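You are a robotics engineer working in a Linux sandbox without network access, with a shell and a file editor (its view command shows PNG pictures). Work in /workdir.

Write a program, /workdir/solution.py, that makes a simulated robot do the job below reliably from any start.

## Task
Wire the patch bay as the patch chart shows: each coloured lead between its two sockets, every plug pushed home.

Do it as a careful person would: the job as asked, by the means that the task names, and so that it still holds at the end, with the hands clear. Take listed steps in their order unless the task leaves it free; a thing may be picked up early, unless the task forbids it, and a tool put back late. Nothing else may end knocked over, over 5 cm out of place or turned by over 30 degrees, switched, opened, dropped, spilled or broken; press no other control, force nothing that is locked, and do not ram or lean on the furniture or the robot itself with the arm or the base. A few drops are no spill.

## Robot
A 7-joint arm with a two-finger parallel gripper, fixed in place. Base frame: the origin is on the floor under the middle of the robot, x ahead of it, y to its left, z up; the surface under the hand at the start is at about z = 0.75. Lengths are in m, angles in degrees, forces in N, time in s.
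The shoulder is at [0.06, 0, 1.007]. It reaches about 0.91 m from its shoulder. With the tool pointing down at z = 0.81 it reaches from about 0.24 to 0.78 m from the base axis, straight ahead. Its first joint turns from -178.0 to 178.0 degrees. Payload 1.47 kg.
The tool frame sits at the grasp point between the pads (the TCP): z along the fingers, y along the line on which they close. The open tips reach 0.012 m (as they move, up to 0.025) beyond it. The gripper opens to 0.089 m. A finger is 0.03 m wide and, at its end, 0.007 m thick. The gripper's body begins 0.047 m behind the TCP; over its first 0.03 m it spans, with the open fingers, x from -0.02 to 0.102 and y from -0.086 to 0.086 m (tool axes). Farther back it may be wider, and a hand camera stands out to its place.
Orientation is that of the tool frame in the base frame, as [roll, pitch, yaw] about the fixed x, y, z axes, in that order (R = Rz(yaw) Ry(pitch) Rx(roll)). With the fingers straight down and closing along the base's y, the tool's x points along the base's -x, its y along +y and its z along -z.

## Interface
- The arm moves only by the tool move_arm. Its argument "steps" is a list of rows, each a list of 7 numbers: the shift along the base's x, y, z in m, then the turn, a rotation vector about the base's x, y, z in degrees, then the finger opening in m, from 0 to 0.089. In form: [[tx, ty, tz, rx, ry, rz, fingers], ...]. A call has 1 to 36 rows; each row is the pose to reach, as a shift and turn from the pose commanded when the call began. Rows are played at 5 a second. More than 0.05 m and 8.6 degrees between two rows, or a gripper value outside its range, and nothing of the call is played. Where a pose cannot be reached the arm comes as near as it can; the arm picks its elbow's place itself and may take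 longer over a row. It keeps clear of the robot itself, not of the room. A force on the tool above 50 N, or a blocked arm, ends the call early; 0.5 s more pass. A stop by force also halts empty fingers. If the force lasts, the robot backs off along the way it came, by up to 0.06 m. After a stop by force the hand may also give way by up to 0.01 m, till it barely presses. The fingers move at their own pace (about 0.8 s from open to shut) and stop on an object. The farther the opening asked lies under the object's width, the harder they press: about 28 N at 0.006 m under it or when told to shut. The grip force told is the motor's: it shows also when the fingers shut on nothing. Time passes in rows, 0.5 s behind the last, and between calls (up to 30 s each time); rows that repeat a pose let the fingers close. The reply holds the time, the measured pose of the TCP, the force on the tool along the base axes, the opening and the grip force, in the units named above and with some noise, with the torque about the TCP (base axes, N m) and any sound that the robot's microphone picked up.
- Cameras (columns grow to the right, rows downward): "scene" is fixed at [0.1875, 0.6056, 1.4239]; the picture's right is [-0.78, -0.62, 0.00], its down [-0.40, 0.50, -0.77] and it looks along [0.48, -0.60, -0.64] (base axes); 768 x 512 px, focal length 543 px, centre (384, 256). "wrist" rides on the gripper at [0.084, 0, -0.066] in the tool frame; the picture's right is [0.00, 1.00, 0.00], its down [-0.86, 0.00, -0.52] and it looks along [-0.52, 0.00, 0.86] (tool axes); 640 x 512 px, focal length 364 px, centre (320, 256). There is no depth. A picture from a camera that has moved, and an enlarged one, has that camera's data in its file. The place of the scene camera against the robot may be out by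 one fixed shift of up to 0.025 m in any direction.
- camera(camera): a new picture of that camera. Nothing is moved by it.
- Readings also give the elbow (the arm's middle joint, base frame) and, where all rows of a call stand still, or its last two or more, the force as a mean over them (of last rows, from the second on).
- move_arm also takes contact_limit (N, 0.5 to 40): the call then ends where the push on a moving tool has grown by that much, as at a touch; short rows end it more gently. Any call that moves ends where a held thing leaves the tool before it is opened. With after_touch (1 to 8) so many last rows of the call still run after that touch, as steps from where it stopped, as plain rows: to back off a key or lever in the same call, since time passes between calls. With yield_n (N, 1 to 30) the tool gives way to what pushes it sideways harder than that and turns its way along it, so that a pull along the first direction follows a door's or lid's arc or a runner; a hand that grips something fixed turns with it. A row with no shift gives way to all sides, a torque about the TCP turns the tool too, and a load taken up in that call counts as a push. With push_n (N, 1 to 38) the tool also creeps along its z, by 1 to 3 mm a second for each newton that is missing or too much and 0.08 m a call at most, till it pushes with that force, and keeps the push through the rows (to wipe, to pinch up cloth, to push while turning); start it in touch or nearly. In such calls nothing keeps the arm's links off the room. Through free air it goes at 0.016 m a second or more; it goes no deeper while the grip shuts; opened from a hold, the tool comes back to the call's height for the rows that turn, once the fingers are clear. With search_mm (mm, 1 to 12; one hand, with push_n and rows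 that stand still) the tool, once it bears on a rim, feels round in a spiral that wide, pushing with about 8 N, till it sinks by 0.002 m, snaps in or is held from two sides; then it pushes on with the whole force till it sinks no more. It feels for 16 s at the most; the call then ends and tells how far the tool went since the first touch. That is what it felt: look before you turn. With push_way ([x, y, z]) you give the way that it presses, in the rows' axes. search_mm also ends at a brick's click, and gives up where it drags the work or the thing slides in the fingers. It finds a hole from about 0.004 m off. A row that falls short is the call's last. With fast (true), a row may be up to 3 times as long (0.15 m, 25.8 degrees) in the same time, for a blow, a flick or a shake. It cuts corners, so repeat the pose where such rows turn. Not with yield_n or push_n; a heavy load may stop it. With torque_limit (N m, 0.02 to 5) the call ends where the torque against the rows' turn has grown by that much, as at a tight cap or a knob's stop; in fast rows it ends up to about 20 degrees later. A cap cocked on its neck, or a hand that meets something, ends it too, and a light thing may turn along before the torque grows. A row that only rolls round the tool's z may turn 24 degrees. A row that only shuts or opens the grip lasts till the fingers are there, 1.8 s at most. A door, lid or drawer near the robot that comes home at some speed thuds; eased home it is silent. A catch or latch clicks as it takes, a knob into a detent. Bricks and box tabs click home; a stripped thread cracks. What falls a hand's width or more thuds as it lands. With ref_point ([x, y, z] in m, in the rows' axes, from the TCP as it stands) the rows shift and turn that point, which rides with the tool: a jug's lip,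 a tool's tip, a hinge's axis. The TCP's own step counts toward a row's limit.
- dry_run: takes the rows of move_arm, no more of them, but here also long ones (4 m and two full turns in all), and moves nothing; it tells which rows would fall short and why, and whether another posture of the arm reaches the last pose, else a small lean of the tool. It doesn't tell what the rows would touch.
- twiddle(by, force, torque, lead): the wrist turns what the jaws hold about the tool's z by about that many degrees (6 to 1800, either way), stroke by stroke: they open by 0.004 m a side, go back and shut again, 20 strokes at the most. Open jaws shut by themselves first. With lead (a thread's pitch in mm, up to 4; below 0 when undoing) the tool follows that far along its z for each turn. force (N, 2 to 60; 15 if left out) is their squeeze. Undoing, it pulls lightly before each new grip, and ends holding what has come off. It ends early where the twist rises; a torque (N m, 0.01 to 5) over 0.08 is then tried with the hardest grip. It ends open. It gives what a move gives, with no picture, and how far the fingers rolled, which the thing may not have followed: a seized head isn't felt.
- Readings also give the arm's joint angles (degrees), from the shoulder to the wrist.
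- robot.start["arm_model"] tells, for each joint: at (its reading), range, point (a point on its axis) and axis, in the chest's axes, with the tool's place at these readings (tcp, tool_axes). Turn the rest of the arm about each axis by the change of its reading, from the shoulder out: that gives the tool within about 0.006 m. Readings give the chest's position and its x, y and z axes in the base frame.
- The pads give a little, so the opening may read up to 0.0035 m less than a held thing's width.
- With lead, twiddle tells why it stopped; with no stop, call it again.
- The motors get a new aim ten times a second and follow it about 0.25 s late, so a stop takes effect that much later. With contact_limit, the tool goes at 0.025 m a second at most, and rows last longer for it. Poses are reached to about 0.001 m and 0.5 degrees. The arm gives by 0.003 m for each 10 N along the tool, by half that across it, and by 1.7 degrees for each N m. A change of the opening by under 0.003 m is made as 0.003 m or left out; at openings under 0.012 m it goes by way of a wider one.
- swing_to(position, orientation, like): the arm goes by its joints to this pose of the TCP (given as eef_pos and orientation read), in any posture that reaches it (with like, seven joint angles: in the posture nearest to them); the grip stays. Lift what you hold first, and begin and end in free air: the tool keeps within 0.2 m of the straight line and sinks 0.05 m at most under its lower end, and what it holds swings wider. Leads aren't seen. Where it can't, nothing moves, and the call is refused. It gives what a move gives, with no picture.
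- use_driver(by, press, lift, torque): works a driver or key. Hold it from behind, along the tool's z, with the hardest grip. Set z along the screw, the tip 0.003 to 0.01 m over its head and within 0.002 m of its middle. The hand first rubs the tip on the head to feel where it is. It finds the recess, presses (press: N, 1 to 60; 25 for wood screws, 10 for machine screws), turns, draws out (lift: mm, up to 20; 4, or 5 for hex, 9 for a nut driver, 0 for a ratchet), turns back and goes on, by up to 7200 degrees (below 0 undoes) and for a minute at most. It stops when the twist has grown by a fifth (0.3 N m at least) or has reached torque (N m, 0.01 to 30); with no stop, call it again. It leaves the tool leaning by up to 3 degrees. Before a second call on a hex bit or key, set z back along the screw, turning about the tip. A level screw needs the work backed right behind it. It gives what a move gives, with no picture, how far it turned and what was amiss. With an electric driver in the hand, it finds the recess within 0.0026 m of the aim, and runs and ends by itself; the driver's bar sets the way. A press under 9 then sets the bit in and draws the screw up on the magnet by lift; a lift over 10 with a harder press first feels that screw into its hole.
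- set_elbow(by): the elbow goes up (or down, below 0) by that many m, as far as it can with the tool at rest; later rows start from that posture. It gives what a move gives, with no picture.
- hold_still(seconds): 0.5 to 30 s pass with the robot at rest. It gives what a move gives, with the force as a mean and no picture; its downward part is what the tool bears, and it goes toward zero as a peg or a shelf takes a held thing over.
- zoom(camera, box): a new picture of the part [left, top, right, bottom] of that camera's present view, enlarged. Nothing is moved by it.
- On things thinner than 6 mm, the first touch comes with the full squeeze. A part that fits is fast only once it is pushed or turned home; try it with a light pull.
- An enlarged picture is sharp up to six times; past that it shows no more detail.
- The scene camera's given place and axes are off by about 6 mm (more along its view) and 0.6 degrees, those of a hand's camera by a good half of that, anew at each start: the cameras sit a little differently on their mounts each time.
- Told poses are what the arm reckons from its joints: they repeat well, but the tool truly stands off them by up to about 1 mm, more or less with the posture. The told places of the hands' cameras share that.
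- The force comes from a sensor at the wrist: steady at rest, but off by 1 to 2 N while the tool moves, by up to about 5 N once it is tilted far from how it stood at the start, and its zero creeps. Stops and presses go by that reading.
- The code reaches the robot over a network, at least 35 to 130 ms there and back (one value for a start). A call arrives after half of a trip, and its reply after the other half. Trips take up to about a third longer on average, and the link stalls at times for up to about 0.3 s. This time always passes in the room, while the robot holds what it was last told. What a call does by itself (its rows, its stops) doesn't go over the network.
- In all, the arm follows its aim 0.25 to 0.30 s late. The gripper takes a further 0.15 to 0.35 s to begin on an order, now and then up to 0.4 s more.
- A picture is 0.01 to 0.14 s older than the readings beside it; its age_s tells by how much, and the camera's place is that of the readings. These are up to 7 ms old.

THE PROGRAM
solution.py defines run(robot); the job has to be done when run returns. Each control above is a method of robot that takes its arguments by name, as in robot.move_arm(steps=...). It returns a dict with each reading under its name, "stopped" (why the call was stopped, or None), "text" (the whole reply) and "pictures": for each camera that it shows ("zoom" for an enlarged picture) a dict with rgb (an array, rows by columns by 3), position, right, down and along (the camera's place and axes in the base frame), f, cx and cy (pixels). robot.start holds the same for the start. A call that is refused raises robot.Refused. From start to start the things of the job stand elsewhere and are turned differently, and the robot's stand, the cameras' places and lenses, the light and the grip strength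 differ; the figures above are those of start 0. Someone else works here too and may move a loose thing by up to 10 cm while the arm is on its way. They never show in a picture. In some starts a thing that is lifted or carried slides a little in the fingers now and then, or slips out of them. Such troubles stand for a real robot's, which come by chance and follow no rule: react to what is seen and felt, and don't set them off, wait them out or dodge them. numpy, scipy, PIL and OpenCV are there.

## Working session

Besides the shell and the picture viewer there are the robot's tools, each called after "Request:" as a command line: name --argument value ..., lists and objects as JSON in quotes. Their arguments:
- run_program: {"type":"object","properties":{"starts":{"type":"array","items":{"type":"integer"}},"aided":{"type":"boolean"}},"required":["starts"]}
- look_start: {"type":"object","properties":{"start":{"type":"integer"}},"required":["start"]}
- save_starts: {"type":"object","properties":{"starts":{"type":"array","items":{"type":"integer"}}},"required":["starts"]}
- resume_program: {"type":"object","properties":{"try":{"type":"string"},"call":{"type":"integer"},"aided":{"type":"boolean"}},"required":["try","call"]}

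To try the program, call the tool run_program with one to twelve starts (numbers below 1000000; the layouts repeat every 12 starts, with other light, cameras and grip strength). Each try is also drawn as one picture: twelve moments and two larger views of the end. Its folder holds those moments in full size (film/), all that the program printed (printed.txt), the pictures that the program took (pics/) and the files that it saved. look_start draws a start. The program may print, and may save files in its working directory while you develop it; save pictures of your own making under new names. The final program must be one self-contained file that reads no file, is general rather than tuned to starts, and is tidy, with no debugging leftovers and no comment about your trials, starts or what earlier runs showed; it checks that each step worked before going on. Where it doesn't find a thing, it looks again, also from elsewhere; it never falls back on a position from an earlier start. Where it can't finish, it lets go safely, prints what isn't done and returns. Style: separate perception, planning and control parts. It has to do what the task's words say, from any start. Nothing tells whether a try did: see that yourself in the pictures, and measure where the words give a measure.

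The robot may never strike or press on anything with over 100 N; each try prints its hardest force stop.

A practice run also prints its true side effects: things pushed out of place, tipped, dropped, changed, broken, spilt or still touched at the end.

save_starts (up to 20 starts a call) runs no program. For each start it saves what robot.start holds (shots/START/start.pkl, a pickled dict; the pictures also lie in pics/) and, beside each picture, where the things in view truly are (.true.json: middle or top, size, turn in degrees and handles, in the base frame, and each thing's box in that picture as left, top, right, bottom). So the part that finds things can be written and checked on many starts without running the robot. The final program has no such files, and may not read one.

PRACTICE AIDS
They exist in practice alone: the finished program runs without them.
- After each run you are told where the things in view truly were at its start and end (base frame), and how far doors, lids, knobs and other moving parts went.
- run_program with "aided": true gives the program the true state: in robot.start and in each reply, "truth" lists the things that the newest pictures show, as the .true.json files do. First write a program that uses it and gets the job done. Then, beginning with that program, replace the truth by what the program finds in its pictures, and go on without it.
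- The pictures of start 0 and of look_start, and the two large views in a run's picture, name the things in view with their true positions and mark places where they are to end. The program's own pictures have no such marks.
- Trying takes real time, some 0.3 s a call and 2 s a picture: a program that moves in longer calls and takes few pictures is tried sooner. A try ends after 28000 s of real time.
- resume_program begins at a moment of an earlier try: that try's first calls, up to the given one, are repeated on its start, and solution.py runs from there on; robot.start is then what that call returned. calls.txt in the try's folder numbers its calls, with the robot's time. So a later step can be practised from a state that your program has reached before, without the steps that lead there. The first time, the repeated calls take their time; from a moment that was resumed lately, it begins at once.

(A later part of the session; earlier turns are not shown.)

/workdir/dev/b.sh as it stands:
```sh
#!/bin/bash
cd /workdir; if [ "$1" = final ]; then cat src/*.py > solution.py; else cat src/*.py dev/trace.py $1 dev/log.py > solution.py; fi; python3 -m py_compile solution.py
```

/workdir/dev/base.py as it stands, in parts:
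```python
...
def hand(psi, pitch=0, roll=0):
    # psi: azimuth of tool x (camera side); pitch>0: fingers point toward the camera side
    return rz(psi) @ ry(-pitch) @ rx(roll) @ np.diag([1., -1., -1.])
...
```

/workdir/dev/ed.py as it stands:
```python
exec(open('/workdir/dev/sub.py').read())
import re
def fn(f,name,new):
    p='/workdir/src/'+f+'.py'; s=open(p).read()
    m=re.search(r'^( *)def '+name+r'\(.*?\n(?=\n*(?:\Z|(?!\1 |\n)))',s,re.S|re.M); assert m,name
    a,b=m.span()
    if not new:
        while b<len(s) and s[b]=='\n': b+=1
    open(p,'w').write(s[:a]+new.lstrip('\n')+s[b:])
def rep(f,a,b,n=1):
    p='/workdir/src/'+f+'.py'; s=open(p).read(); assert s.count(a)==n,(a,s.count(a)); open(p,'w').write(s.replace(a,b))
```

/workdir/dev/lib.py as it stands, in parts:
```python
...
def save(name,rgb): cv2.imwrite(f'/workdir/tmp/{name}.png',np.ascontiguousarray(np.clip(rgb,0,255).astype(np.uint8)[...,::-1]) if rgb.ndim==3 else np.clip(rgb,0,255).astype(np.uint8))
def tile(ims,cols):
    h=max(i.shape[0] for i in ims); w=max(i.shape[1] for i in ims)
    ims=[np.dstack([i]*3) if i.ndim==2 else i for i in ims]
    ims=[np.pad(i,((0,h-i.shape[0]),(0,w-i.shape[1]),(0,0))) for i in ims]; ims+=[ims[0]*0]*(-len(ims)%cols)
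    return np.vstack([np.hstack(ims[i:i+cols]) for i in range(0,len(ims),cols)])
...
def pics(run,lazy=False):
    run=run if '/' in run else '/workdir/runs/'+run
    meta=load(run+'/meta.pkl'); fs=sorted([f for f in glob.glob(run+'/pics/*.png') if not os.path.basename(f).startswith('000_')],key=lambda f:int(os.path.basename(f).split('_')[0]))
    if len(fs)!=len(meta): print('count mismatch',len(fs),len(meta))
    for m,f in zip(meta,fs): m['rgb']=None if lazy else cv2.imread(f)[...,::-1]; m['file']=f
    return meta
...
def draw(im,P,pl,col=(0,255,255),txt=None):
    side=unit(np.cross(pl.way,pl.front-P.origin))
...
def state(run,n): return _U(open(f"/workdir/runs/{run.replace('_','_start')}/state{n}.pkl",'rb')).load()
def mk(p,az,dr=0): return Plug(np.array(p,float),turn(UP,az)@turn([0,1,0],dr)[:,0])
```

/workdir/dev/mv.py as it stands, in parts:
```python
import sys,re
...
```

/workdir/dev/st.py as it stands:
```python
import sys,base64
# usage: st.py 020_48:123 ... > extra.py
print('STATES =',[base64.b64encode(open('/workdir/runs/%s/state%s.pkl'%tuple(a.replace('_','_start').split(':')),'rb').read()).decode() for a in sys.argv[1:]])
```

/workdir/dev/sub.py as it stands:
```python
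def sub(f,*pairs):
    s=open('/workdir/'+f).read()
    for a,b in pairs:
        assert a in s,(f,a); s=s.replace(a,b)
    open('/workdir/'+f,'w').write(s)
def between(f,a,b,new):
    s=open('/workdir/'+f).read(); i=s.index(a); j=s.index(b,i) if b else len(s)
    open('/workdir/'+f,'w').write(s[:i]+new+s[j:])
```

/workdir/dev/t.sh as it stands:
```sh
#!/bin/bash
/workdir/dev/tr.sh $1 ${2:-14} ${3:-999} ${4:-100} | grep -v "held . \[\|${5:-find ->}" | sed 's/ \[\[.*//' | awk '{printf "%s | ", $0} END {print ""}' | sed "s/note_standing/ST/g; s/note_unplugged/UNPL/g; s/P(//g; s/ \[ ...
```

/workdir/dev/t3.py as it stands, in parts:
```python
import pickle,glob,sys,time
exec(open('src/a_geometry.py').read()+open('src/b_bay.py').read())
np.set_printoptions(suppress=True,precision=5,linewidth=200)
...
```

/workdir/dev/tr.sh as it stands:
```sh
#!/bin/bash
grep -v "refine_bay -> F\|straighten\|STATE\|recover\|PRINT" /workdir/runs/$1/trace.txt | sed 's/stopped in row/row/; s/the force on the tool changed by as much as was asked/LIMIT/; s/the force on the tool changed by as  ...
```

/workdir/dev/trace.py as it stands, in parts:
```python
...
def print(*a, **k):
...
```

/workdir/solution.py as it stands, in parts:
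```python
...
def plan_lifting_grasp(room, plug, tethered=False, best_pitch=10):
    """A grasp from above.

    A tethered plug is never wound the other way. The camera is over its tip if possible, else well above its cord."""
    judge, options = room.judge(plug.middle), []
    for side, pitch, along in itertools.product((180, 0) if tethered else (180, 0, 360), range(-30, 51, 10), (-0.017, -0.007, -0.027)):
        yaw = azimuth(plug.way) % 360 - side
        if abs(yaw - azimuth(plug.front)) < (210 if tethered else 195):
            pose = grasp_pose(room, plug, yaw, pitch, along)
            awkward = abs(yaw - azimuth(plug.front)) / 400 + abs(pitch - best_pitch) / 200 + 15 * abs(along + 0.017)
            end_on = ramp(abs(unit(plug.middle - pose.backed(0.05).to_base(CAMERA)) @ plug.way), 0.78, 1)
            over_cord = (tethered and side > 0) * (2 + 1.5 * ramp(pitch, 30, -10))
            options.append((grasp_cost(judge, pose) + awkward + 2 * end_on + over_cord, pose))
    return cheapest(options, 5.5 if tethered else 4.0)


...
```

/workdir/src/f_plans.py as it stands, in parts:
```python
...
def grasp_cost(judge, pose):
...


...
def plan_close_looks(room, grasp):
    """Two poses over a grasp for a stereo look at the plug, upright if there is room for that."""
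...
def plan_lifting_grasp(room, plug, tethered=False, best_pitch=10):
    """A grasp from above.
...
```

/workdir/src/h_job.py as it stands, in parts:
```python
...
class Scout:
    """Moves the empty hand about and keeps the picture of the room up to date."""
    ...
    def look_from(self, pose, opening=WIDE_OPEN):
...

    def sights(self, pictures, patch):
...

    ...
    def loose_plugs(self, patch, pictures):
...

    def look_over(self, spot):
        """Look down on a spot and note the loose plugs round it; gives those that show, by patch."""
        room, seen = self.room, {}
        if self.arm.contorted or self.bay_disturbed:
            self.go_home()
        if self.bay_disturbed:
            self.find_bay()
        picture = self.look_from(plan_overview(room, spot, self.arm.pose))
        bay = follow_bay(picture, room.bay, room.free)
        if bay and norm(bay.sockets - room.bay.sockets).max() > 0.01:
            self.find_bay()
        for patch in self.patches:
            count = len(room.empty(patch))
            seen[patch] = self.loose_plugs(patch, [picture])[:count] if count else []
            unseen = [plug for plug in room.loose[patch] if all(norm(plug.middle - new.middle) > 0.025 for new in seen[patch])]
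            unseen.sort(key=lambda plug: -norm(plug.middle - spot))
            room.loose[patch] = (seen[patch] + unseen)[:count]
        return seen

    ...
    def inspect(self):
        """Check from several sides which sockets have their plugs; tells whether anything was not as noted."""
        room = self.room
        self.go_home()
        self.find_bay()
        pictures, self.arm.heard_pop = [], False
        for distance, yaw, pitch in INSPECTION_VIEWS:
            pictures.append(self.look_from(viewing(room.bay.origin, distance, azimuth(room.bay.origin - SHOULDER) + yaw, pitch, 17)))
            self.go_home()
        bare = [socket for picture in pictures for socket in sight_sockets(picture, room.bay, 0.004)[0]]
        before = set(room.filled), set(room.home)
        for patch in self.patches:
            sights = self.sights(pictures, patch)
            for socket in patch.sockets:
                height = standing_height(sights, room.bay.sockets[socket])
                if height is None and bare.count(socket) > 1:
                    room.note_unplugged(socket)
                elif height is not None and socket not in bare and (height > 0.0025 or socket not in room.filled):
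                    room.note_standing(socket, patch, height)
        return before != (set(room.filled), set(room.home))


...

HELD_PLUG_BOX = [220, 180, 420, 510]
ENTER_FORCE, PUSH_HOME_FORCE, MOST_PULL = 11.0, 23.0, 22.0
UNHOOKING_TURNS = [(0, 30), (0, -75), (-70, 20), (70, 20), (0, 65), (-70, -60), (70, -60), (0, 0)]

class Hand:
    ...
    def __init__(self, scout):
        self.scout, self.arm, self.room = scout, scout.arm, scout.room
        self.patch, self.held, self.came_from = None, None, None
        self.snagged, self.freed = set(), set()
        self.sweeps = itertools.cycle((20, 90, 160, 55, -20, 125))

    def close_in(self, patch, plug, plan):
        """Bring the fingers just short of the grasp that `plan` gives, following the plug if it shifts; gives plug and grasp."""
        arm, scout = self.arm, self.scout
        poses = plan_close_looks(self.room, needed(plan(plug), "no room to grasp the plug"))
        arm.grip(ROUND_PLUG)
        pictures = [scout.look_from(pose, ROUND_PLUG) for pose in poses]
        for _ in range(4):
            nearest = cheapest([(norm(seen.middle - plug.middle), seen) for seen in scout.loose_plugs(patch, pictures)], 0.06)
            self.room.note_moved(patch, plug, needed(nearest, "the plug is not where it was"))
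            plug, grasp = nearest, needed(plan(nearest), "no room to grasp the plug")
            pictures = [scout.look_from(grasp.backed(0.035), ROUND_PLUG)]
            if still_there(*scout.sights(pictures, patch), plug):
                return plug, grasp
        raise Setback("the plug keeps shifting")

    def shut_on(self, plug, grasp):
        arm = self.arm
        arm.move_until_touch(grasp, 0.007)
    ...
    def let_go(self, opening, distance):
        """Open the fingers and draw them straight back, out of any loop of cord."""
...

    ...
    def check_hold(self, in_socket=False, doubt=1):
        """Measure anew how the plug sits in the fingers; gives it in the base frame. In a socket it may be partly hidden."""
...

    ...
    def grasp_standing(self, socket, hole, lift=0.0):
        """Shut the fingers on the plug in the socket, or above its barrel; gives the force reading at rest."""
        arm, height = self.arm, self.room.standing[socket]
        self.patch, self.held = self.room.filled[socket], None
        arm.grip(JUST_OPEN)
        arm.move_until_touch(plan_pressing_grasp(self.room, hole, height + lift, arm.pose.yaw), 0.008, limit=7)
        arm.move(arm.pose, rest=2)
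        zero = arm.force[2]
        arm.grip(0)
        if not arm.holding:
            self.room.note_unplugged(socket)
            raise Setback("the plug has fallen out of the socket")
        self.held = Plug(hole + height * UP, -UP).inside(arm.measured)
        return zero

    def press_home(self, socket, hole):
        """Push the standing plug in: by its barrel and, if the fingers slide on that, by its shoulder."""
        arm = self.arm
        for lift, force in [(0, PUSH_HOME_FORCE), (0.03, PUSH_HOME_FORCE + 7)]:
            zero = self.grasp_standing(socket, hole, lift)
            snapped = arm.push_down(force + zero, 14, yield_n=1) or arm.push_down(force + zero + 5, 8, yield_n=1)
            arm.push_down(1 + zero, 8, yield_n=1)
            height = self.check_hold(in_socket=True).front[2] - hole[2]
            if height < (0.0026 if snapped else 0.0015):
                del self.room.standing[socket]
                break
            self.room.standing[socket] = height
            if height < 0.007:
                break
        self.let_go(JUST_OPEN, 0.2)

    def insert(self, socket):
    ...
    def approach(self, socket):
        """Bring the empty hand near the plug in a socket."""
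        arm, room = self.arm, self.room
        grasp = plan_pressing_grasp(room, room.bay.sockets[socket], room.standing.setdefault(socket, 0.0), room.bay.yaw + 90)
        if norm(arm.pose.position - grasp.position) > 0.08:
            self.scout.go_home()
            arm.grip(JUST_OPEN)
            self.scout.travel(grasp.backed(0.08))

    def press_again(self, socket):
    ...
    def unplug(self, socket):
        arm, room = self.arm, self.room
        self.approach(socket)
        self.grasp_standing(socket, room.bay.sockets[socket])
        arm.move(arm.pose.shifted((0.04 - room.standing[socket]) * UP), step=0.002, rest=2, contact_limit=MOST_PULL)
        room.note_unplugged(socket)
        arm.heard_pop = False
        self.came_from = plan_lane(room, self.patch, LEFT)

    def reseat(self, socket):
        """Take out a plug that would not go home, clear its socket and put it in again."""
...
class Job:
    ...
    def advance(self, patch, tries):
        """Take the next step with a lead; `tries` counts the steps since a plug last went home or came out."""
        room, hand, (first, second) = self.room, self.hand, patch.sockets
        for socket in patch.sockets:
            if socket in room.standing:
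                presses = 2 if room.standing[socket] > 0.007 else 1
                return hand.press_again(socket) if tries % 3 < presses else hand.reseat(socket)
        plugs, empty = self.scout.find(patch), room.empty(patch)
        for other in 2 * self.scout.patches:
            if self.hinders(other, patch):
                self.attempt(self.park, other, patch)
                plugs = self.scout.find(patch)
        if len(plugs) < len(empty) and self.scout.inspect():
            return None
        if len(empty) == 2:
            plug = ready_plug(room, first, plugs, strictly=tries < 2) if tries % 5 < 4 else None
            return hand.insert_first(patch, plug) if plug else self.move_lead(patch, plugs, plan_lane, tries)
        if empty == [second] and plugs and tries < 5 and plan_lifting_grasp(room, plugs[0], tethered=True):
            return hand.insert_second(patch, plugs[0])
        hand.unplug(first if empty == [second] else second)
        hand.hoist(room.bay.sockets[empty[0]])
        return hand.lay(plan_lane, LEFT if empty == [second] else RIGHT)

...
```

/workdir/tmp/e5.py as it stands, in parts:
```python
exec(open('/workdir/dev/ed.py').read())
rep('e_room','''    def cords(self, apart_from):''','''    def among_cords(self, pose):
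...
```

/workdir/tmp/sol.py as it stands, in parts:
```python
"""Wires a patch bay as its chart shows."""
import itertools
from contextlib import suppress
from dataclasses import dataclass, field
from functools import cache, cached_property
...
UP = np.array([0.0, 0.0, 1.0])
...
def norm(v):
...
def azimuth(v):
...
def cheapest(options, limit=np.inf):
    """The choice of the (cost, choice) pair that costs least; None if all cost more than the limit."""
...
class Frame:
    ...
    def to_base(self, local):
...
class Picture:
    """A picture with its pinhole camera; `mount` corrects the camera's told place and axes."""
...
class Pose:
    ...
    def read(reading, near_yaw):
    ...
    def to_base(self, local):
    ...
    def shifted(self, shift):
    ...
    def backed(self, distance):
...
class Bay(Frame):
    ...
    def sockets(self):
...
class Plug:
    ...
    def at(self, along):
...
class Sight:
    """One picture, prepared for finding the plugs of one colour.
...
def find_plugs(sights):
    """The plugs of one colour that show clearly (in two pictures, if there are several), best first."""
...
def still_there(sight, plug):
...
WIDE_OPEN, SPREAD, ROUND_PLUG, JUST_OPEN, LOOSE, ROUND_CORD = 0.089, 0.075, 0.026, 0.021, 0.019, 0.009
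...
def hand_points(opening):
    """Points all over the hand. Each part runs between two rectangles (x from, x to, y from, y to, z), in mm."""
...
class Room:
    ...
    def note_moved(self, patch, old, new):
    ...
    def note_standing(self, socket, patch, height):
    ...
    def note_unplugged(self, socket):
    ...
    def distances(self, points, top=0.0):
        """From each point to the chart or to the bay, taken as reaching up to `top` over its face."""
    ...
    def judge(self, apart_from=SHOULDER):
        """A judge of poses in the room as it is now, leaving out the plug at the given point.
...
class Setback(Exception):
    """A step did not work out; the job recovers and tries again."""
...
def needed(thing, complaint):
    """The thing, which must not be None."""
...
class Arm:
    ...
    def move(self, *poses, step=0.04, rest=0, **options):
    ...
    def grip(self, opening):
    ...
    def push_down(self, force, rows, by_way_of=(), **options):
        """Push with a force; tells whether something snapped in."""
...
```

View /workdir/tmp/v.png

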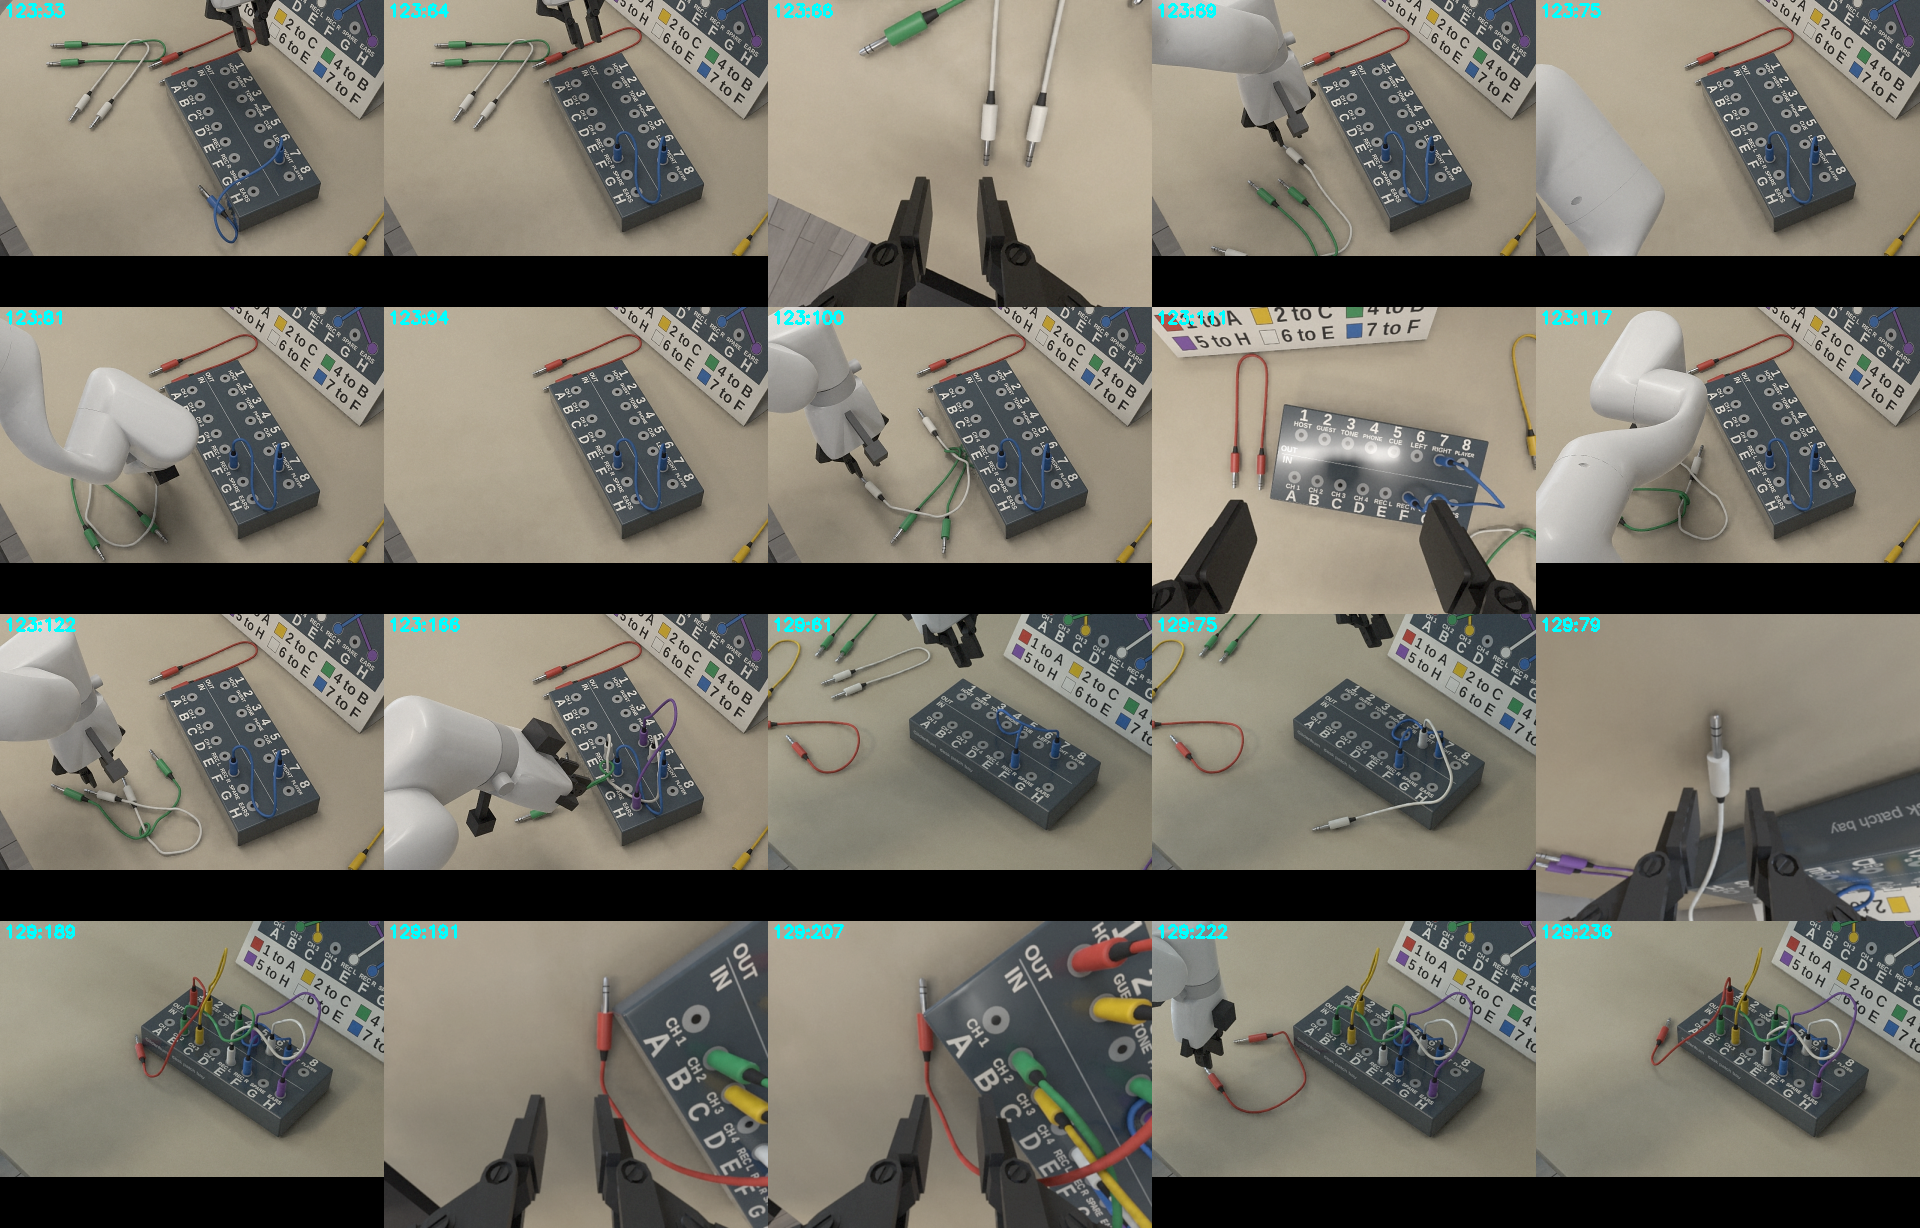

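```bash
cd /workdir && python3 dev/mv.py 048_start129 78 80 | cut -c1-130 | head -14; python3 dev/mv.py 048_start129 93 93 | cut -c1-130 | head -3; grep STATE runs/048_start129/trace.txt | tr '\n' ' ' | sed 's/ STATE /:/g' | cut -c1-400; cat > tmp/q.py <<'EOF'
exec(open('dev/lib.py').read())
M=pics('048_start129',True)
ims=[]
for ks in ([77,78],[84,85],[91,92]):
    for k in ks+[ks[1]+1]: M[k]['rgb']=cv2.imread(M[k]['file'])[...,::-1]
    m=M[ks[0]]; P=[Picture(M[k],m['mount']) for k in ks+[ks[1]+1]]; S=[Sight(p,m['colour'],m['paper']) for p in P]
    pl=find_plugs(S[:2]); print([(p.front,round(azimuth(p.way)),round(p.droop),p.support) for p in pl])
    for p in P:
        im=p.rgb.copy()
        for q in pl: draw(im,p,q)
        ims.append(im[60:400,120:520])
save('v',tile(ims[:3]+ims[6:],3))
EOF
python3 tmp/q.py
```

```text
c347 78 {2 cl: 8} [0.449 -0.1985 0.8732] [179.8 4.9 147.9] [-0.5 0.0 0.4] 0.0257
c348 78 {4 cl: 8} [0.4256 -0.2 0.8139] [179.5 19.9 146.0] [-0.9 -0.2 0.6] 0.0257  [mf: [-0.82 -0.03 0.6]]
c350 79 {3 cl: 8} [0.4188 -0.1944 0.8213] [179.4 19.9 145.0] [-1.1 -0.2 0.4] 0.0257  [mf: [-1.0 -0.17 0.45]]
c352 80 {15 cl: 5} [0.429 -0.2009 0.7882] [179.4 19.9 145.0] [-0.7 0.0 0.3] 0.0257
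c353 80 {3} [0.4293 -0.2011 0.7891] [179.7 19.9 145.0] [-1.9 0.3 4.2] 0.0  [mf: [-1.5 0.07 3.01]]
-- SETBACK the fingers missed the barrel [insert_second pick_up shut_on]
c404 93 {15 cl: 5} [0.4389 -0.2065 0.7797] [179.9 19.9 142.5] [-0.6 -0.1 0.3] 0.026
c405 93 {3} [0.4389 -0.2064 0.7797] [179.9 19.9 142.5] [-0.8 -0.1 0.3] 0.0139  [mf: [-0.61 -0.02 0.38]]
c406 93 {9 cl: 7} [0.4263 -0.1956 0.7908] [179.8 12.3 105.8] [0.0 0.2 0.6] 0.0139
#13:35 #14:39 #21:84 #31:145 #37:170 #46:205 #51:230 #61:277 #66:298 #75:334 #81:360 #88:387 #99:436 #104:460 #113:499 #122:543 #124:558 #130:584 #139:622 #149:670 #154:691 #165:731 #175:781 #180:805 #189:843 #193:861 #198:881 #203:901 #209:923 #214:943 #217:972 #222:995 #227:1018 #236:1056 
[(array([ 0.427 , -0.2024,  0.7607]), 146, 19, array([0.8002, 0.7544]))]
[(array([ 0.4283, -0.2017,  0.7607]), 144, 19, array([0.8544, 0.7779]))]
[(array([ 0.4309, -0.2   ,  0.758 ]), 143, 8, array([0.8964, 0.7163]))]
```

View /workdir/tmp/v.png

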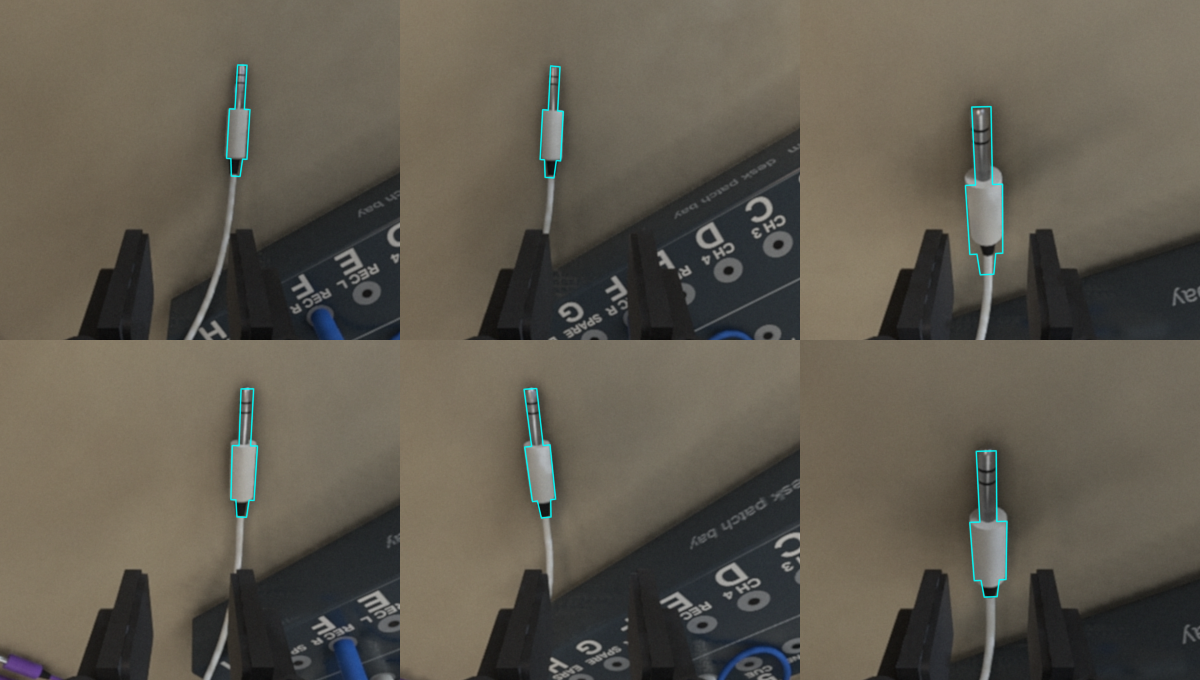

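```bash
cd /workdir && diff -rq src old/src9; cat > tmp/p.py <<'EOF'
exec(open('dev/ed.py').read())
rep('h_job', '''    def close_in(self, patch, plug, plan):
        """Bring the fingers just short of the grasp that `plan` gives, following the plug if it shifts; gives plug and grasp."""
        arm, scout = self.arm, self.scout
        poses = plan_close_looks(self.room, needed(plan(plug), "no room to grasp the plug"))
        arm.grip(ROUND_PLUG)
        pictures = [scout.look_from(pose, ROUND_PLUG) for pose in poses]
        for _ in range(4):
            nearest = cheapest([(norm(seen.middle - plug.middle), seen) for seen in scout.loose_plugs(patch, pictures)], 0.06)
            self.room.note_moved(patch, plug, needed(nearest, "the plug is not where it was"))
            plug, grasp = nearest, needed(plan(nearest), "no room to grasp the plug")
            pictures = [scout.look_from(grasp.backed(0.035), ROUND_PLUG)]
            if still_there(*scout.sights(pictures, patch), plug):
                return plug, grasp
        raise Setback("the plug keeps shifting")
''', '''    def close_in(self, patch, plug, plan):
        """Bring the fingers just short of the grasp that `plan` gives, following the plug if it shifts; gives plug and grasp."""
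        scout = self.scout
        self.arm.grip(ROUND_PLUG)
        for _ in range(2):
            poses = plan_close_looks(self.room, needed(plan(plug), "no room to grasp the plug"))
            expected, plug = plug, scout.track(patch, plug, [scout.look_from(pose, ROUND_PLUG) for pose in poses])
            if norm(plug.middle - expected.middle) < 0.03:
                break
        for _ in range(4):
            grasp = needed(plan(plug), "no room to grasp the plug")
            pictures = [scout.look_from(grasp.backed(0.035), ROUND_PLUG)]
            if still_there(*scout.sights(pictures, patch), plug):
                return plug, grasp
            plug = scout.track(patch, plug, pictures)
        raise Setback("the plug keeps shifting")
''')
rep('h_job', '''    def look_over(self, spot):
''', '''    def track(self, patch, plug, pictures):
        """The plug as these newer pictures show it."""
        options = [(norm((seen.middle - plug.middle) * [1, 1, 0.5]), seen) for seen in self.loose_plugs(patch, pictures)]
        nearest = needed(cheapest(options, 0.06), "the plug is not where it was")
        self.room.note_moved(patch, plug, nearest)
        return nearest

    def look_over(self, spot):
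''')
rep('h_job', "(height > 0.0025 or socket not in room.filled)", "(height > 0.0045 or socket not in room.filled)")
rep('h_job', '''        self.snagged, self.freed = set(), set()
        self.sweeps = itertools.cycle((20, 90, 160, 55, -20, 125))
''', '''        self.snagged, self.freed, self.vain_presses = set(), set(), Counter()
        self.sweeps = itertools.cycle((20, 90, 160, 55, -20, 125))
        self.sides = itertools.cycle((90, 0, 150, -60, 45))
''')
rep('a_geometry', "import itertools\n", "import itertools\nfrom collections import Counter\n")
rep('h_job', "arm, height = self.arm, self.room.standing[socket]\n", "arm, height = self.arm, self.room.standing.get(socket, 0.0)\n")
rep('h_job', '''            snapped = arm.push_down(force + zero, 14, yield_n=1) or arm.push_down(force + zero + 5, 8, yield_n=1)
            arm.push_down(1 + zero, 8, yield_n=1)
            height = self.check_hold(in_socket=True).front[2] - hole[2]
            if height < (0.0026 if snapped else 0.0015):
                del self.room.standing[socket]
                break
            self.room.standing[socket] = height
            if height < 0.007:
                break
        self.let_go(JUST_OPEN, 0.2)
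''', '''            if not arm.push_down(force + zero, 14, yield_n=1):
                arm.push_down(force + zero + 5, 8, yield_n=1)
            arm.push_down(1 + zero, 8, yield_n=1)
            standing[socket] = self.check_hold(in_socket=True).front[2] - hole[2]
            if standing[socket] < 0.007:
                break
        if standing[socket] < HOME_GAP:
            del standing[socket]
        else:
            self.vain_presses[socket] += 1
        self.let_go(JUST_OPEN, 0.2)
''')
rep('h_job', '''by its shoulder."""
        arm = self.arm
''', '''by its shoulder."""
        arm, standing = self.arm, self.room.standing
''')
rep('h_job', "HELD_PLUG_BOX = [220, 180, 420, 510]\n", "HELD_PLUG_BOX = [220, 180, 420, 510]\nHOME_GAP = 0.0033\n")
rep('h_job', "room.standing.setdefault(socket, 0.0), room.bay.yaw + 90)", "room.standing.get(socket, 0.0), room.bay.yaw + next(self.sides))")
rep('h_job', '''        arm.move(arm.pose.shifted((0.04 - room.standing[socket]) * UP), step=0.002, rest=2, contact_limit=MOST_PULL)
        room.note_unplugged(socket)
        arm.heard_pop = False
''', '''        arm.move(arm.pose.shifted((0.04 - room.standing.setdefault(socket, 0.0)) * UP), step=0.002, rest=2, contact_limit=MOST_PULL)
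        room.note_unplugged(socket)
        arm.heard_pop, self.vain_presses[socket] = False, 0
''')
rep('h_job', '''                presses = 2 if room.standing[socket] > 0.007 else 1
                return hand.press_again(socket) if tries % 3 < presses else hand.reseat(socket)
''', '''                return hand.press_again(socket) if hand.vain_presses[socket] < 2 else hand.reseat(socket)
''')
EOF
python3 tmp/p.py; cat > tmp/q.py <<'EOF'
exec(open('dev/lib.py').read())
import re
rows=[]
for d in sorted(glob.glob('runs/04[38]_start*')):
    n=None
    L=open(d+'/trace.txt').read().splitlines()
    for i,l in enumerate(L):
        m=re.search(r'STATE (\d+)',l)
        if m: n=m[1]
        m=re.search(r'#(\d+) insert_second (\w+) P\(\[(.*?)\] az(\S+) dr(\S+)',l)
        if m:
            room=state(d[5:].replace('start',''),n)[0]; p=mk([float(x) for x in m[3].split()],float(m[4]),float(m[5]))
            if room.distances(p.at(np.array([-0.034,0]))).min()>0.055: continue
            patch=[q for q in room.loose if q.sockets[0]=={'red':0,'yellow':1,'green':3,'purple':4,'white':5,'blue':6}[m[2]]][0]; room.loose[patch]=[p]
            g=plan_lifting_grasp(room,p,True,-20)
            if not g: continue
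            nxt=next((x for x in L[i+1:] if 'SETBACK' in x or 'STATE' in x),'')
            j=room.judge(p.middle)
            rows.append((round(grasp_cost(j,g),1),d[5:],m[1],m[2],round(1000*min(room.distances(g.backed(b).to_base(hand_points(ROUND_PLUG)),j.bay_top).min() for b in (0,0.015,0.035))),'pick_up' in nxt and nxt.split('[')[-1][25:70]))
for r in sorted(rows)[-14:]: print(*r)
EOF
python3 tmp/q.py
```

```text
0.0 048_start126 81 purple 16 False
0.0 048_start127 29 blue 9 False
0.0 048_start128 28 blue 19 False
0.0 048_start129 237 red 5 False
0.0 048_start129 47 blue 41 False
0.0 048_start131 42 blue 15 False
0.1 043_start117 197 red 4 False
0.2 043_start115 28 blue 3 False
1.2 048_start123 186 green -1 False
3.2 048_start129 211 red -5 ', 'close_in', 'look_from', 'travel', 'move']
4.3 048_start129 190 red -6 ', 'close_in', 'look_from', 'travel', 'move']
4.3 048_start129 195 red -6 ', 'close_in', 'look_from', 'travel', 'move']
4.3 048_start129 200 red -6 ', 'close_in', 'look_from', 'travel', 'move']
4.4 048_start129 205 red -7 ', 'shut_on', 'move_until_touch', 'move']
```

```bash
cd /workdir && cat > tmp/p.py <<'EOF'
exec(open('dev/ed.py').read())
rep('f_plans', "options.append((grasp_cost(judge, pose) + awkward + 2 * end_on + over_cord, pose))", "options.append(((2 if tethered else 1) * grasp_cost(judge, pose) + awkward + 2 * end_on + over_cord, pose))")
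EOF
python3 tmp/p.py; python3 tmp/q.py | tail -4; dev/b.sh final; python3 -m pyflakes solution.py 2>&1 | head; (python3 dev/st.py 043_108:102; echo "MOST_TIME=520; MOST_SETBACKS=2") > dev/x2.py; dev/b.sh dev/x2.py
```

```text
0.0 048_start129 47 blue 41 False
0.0 048_start131 42 blue 15 False
0.2 043_start115 28 blue 3 False
1.2 048_start123 186 green -1 False
python3.13: No module named pyflakes
```

Request:
resume_program --try "043_start108" --call 102

```text
start 108: the program ran to its end; ended at 557 s after 96 calls; force stops 0; side effects: none; picture: runs/049_start108/film.png
truly, at the start (base frame, m): green patch lead middle [0.607, 0.322, 0.753]; green plug middle [0.488, 0.347, 0.757], turned -91.0 degrees; green plug middle [0.487, 0.301, 0.757], turned -91.0 degrees; white patch lead middle [0.589, 0.223, 0.753]; white plug middle [0.468, 0.245, 0.757], turned -89.0 degrees; white plug middle [0.469, 0.199, 0.757], turned -89.0 degrees; red patch lead middle [0.81, 0.153, 0.753]; red plug middle [0.695, 0.193, 0.757], turned -98.0 degrees; red plug middle [0.688, 0.148, 0.757], turned -98.0 degrees; blue patch lead middle [0.669, -0.28, 0.753]; blue plug middle [0.549, -0.256, 0.757], turned -90.0 degrees; blue plug middle [0.549, -0.302, 0.757], turned -90.0 degrees; yellow patch lead middle [0.711, -0.361, 0.754]; yellow plug middle [0.592, -0.334, 0.757], turned -92.0 degrees; yellow plug middle [0.591, -0.38, 0.757], turned -92.0 degrees; purple patch lead middle [0.589, -0.38, 0.753]
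truly, at the end (base frame, m): green patch lead middle [0.607, 0.322, 0.753]; green plug middle [0.488, 0.347, 0.757], turned -91.0 degrees; green plug middle [0.487, 0.301, 0.757], turned -91.0 degrees; white patch lead middle [0.589, 0.223, 0.753]; white plug middle [0.468, 0.245, 0.757], turned -89.0 degrees; white plug middle [0.469, 0.199, 0.757], turned -89.0 degrees; red patch lead middle [0.81, 0.153, 0.753]; red plug middle [0.695, 0.193, 0.757], turned -98.0 degrees; red plug middle [0.688, 0.148, 0.757], turned -98.0 degrees; blue patch lead middle [0.57, -0.077, 0.854]; blue plug middle [0.646, -0.147, 0.813], turned 113.0 degrees; blue plug middle [0.46, -0.044, 0.757], turned 89.0 degrees; yellow patch lead middle [0.711, -0.361, 0.754]; yellow plug middle [0.592, -0.334, 0.757], turned -92.0 degrees; yellow plug middle [0.591, -0.38, 0.757], turned -92.0 degrees; purple patch lead middle [0.589, -0.38, 0.753]
cut short
1 home 0 setbacks
```

```bash
cd /workdir; dev/t.sh 049_start108 0 99 120; cat dev/x3.py | cut -c1-200 | tail -30
```

```text
#0 move_lead blue [0.485 -0.063 0.758] az124 dr2 | #3 make_room [0.484 -0.061 0.756] az124 dr1 [1.04 1.07]) | #7 draw_out [0.539 -0.146 0.756] | #7 pull_up | #9 find_bay | #11 insert_first blue [0.440 -0.055 0.756] az85 dr0 | #17 ST 6 blue 0.012 | #18 HEIGHT 6 -0.0 | #19 END 1 home 0 setbacks 557.2 | 

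def _setup(robot):
    job = Job(robot); a = job.scout.arm; st = _U(_io.BytesIO(_b64.b64decode(STATES[0]))).load()
    job.room, job.scout.patches, job.scout.paper, a.mount = st[:4]; job.scout.room = job.hand.room = job.room
    return job, a
def _both(job, tag):
    a = job.scout.arm; a.play([a.pose] * 2); a.look(); _t(tag, _fmt(a.pose), a.force, a.reading['moment'], a.reading['grip_width'])
    c = SPY.start['pictures'].get('scene')
    if c is None: c = SPY.start['pictures']['scene'] = SPY.camera(camera='scene')['pictures']['scene']
    P = Picture(c); X = a.pose.position; u, v = P.project(X); h = min(P.f * 0.11 / P.depth(X), 255)
    u = np.clip(u, 1.25 * h, 768 - 1.25 * h); v = np.clip(v, h, 512 - h)
    SPY.zoom(camera='scene', box=[int(x) for x in (u - 1.25 * h, v - h, u + 1.25 * h, v + h)])
```

```bash
cd /workdir && rm -rf old/src10; cp -r src old/src10; cat > dev/x1.py <<'EOF'
MOST_TIME=4000; MOST_SETBACKS=18
_ins = Scout.inspect; _once = []
def _inspect(scout):
    r = _ins(scout)
    if not _once and len(scout.room.home) == 12 and 'draw_out' not in open('trace.txt').read():
        _once.append(1)
        for s in (5, 10) if scout.room.bay.origin[0] < 0.6 else (12, 3): scout.room.note_standing(s, scout.room.filled[s], 0.005)
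    return r
Scout.inspect = _inspect
EOF
sed -i "s/'draw_out' not in open('trace.txt').read()/not _drawn/; 1a _drawn = []; _do = Hand.draw_out\ndef _draw(h, e): _drawn.append(1); return _do(h, e)\nHand.draw_out = _draw" dev/x1.py; cat dev/x1.py; dev/b.sh dev/x1.py
```

```text
MOST_TIME=4000; MOST_SETBACKS=18
_drawn = []; _do = Hand.draw_out
def _draw(h, e): _drawn.append(1); return _do(h, e)
Hand.draw_out = _draw
_ins = Scout.inspect; _once = []
def _inspect(scout):
    r = _ins(scout)
    if not _once and len(scout.room.home) == 12 and not _drawn:
        _once.append(1)
        for s in (5, 10) if scout.room.bay.origin[0] < 0.6 else (12, 3): scout.room.note_standing(s, scout.room.filled[s], 0.005)
    return r
Scout.inspect = _inspect
```

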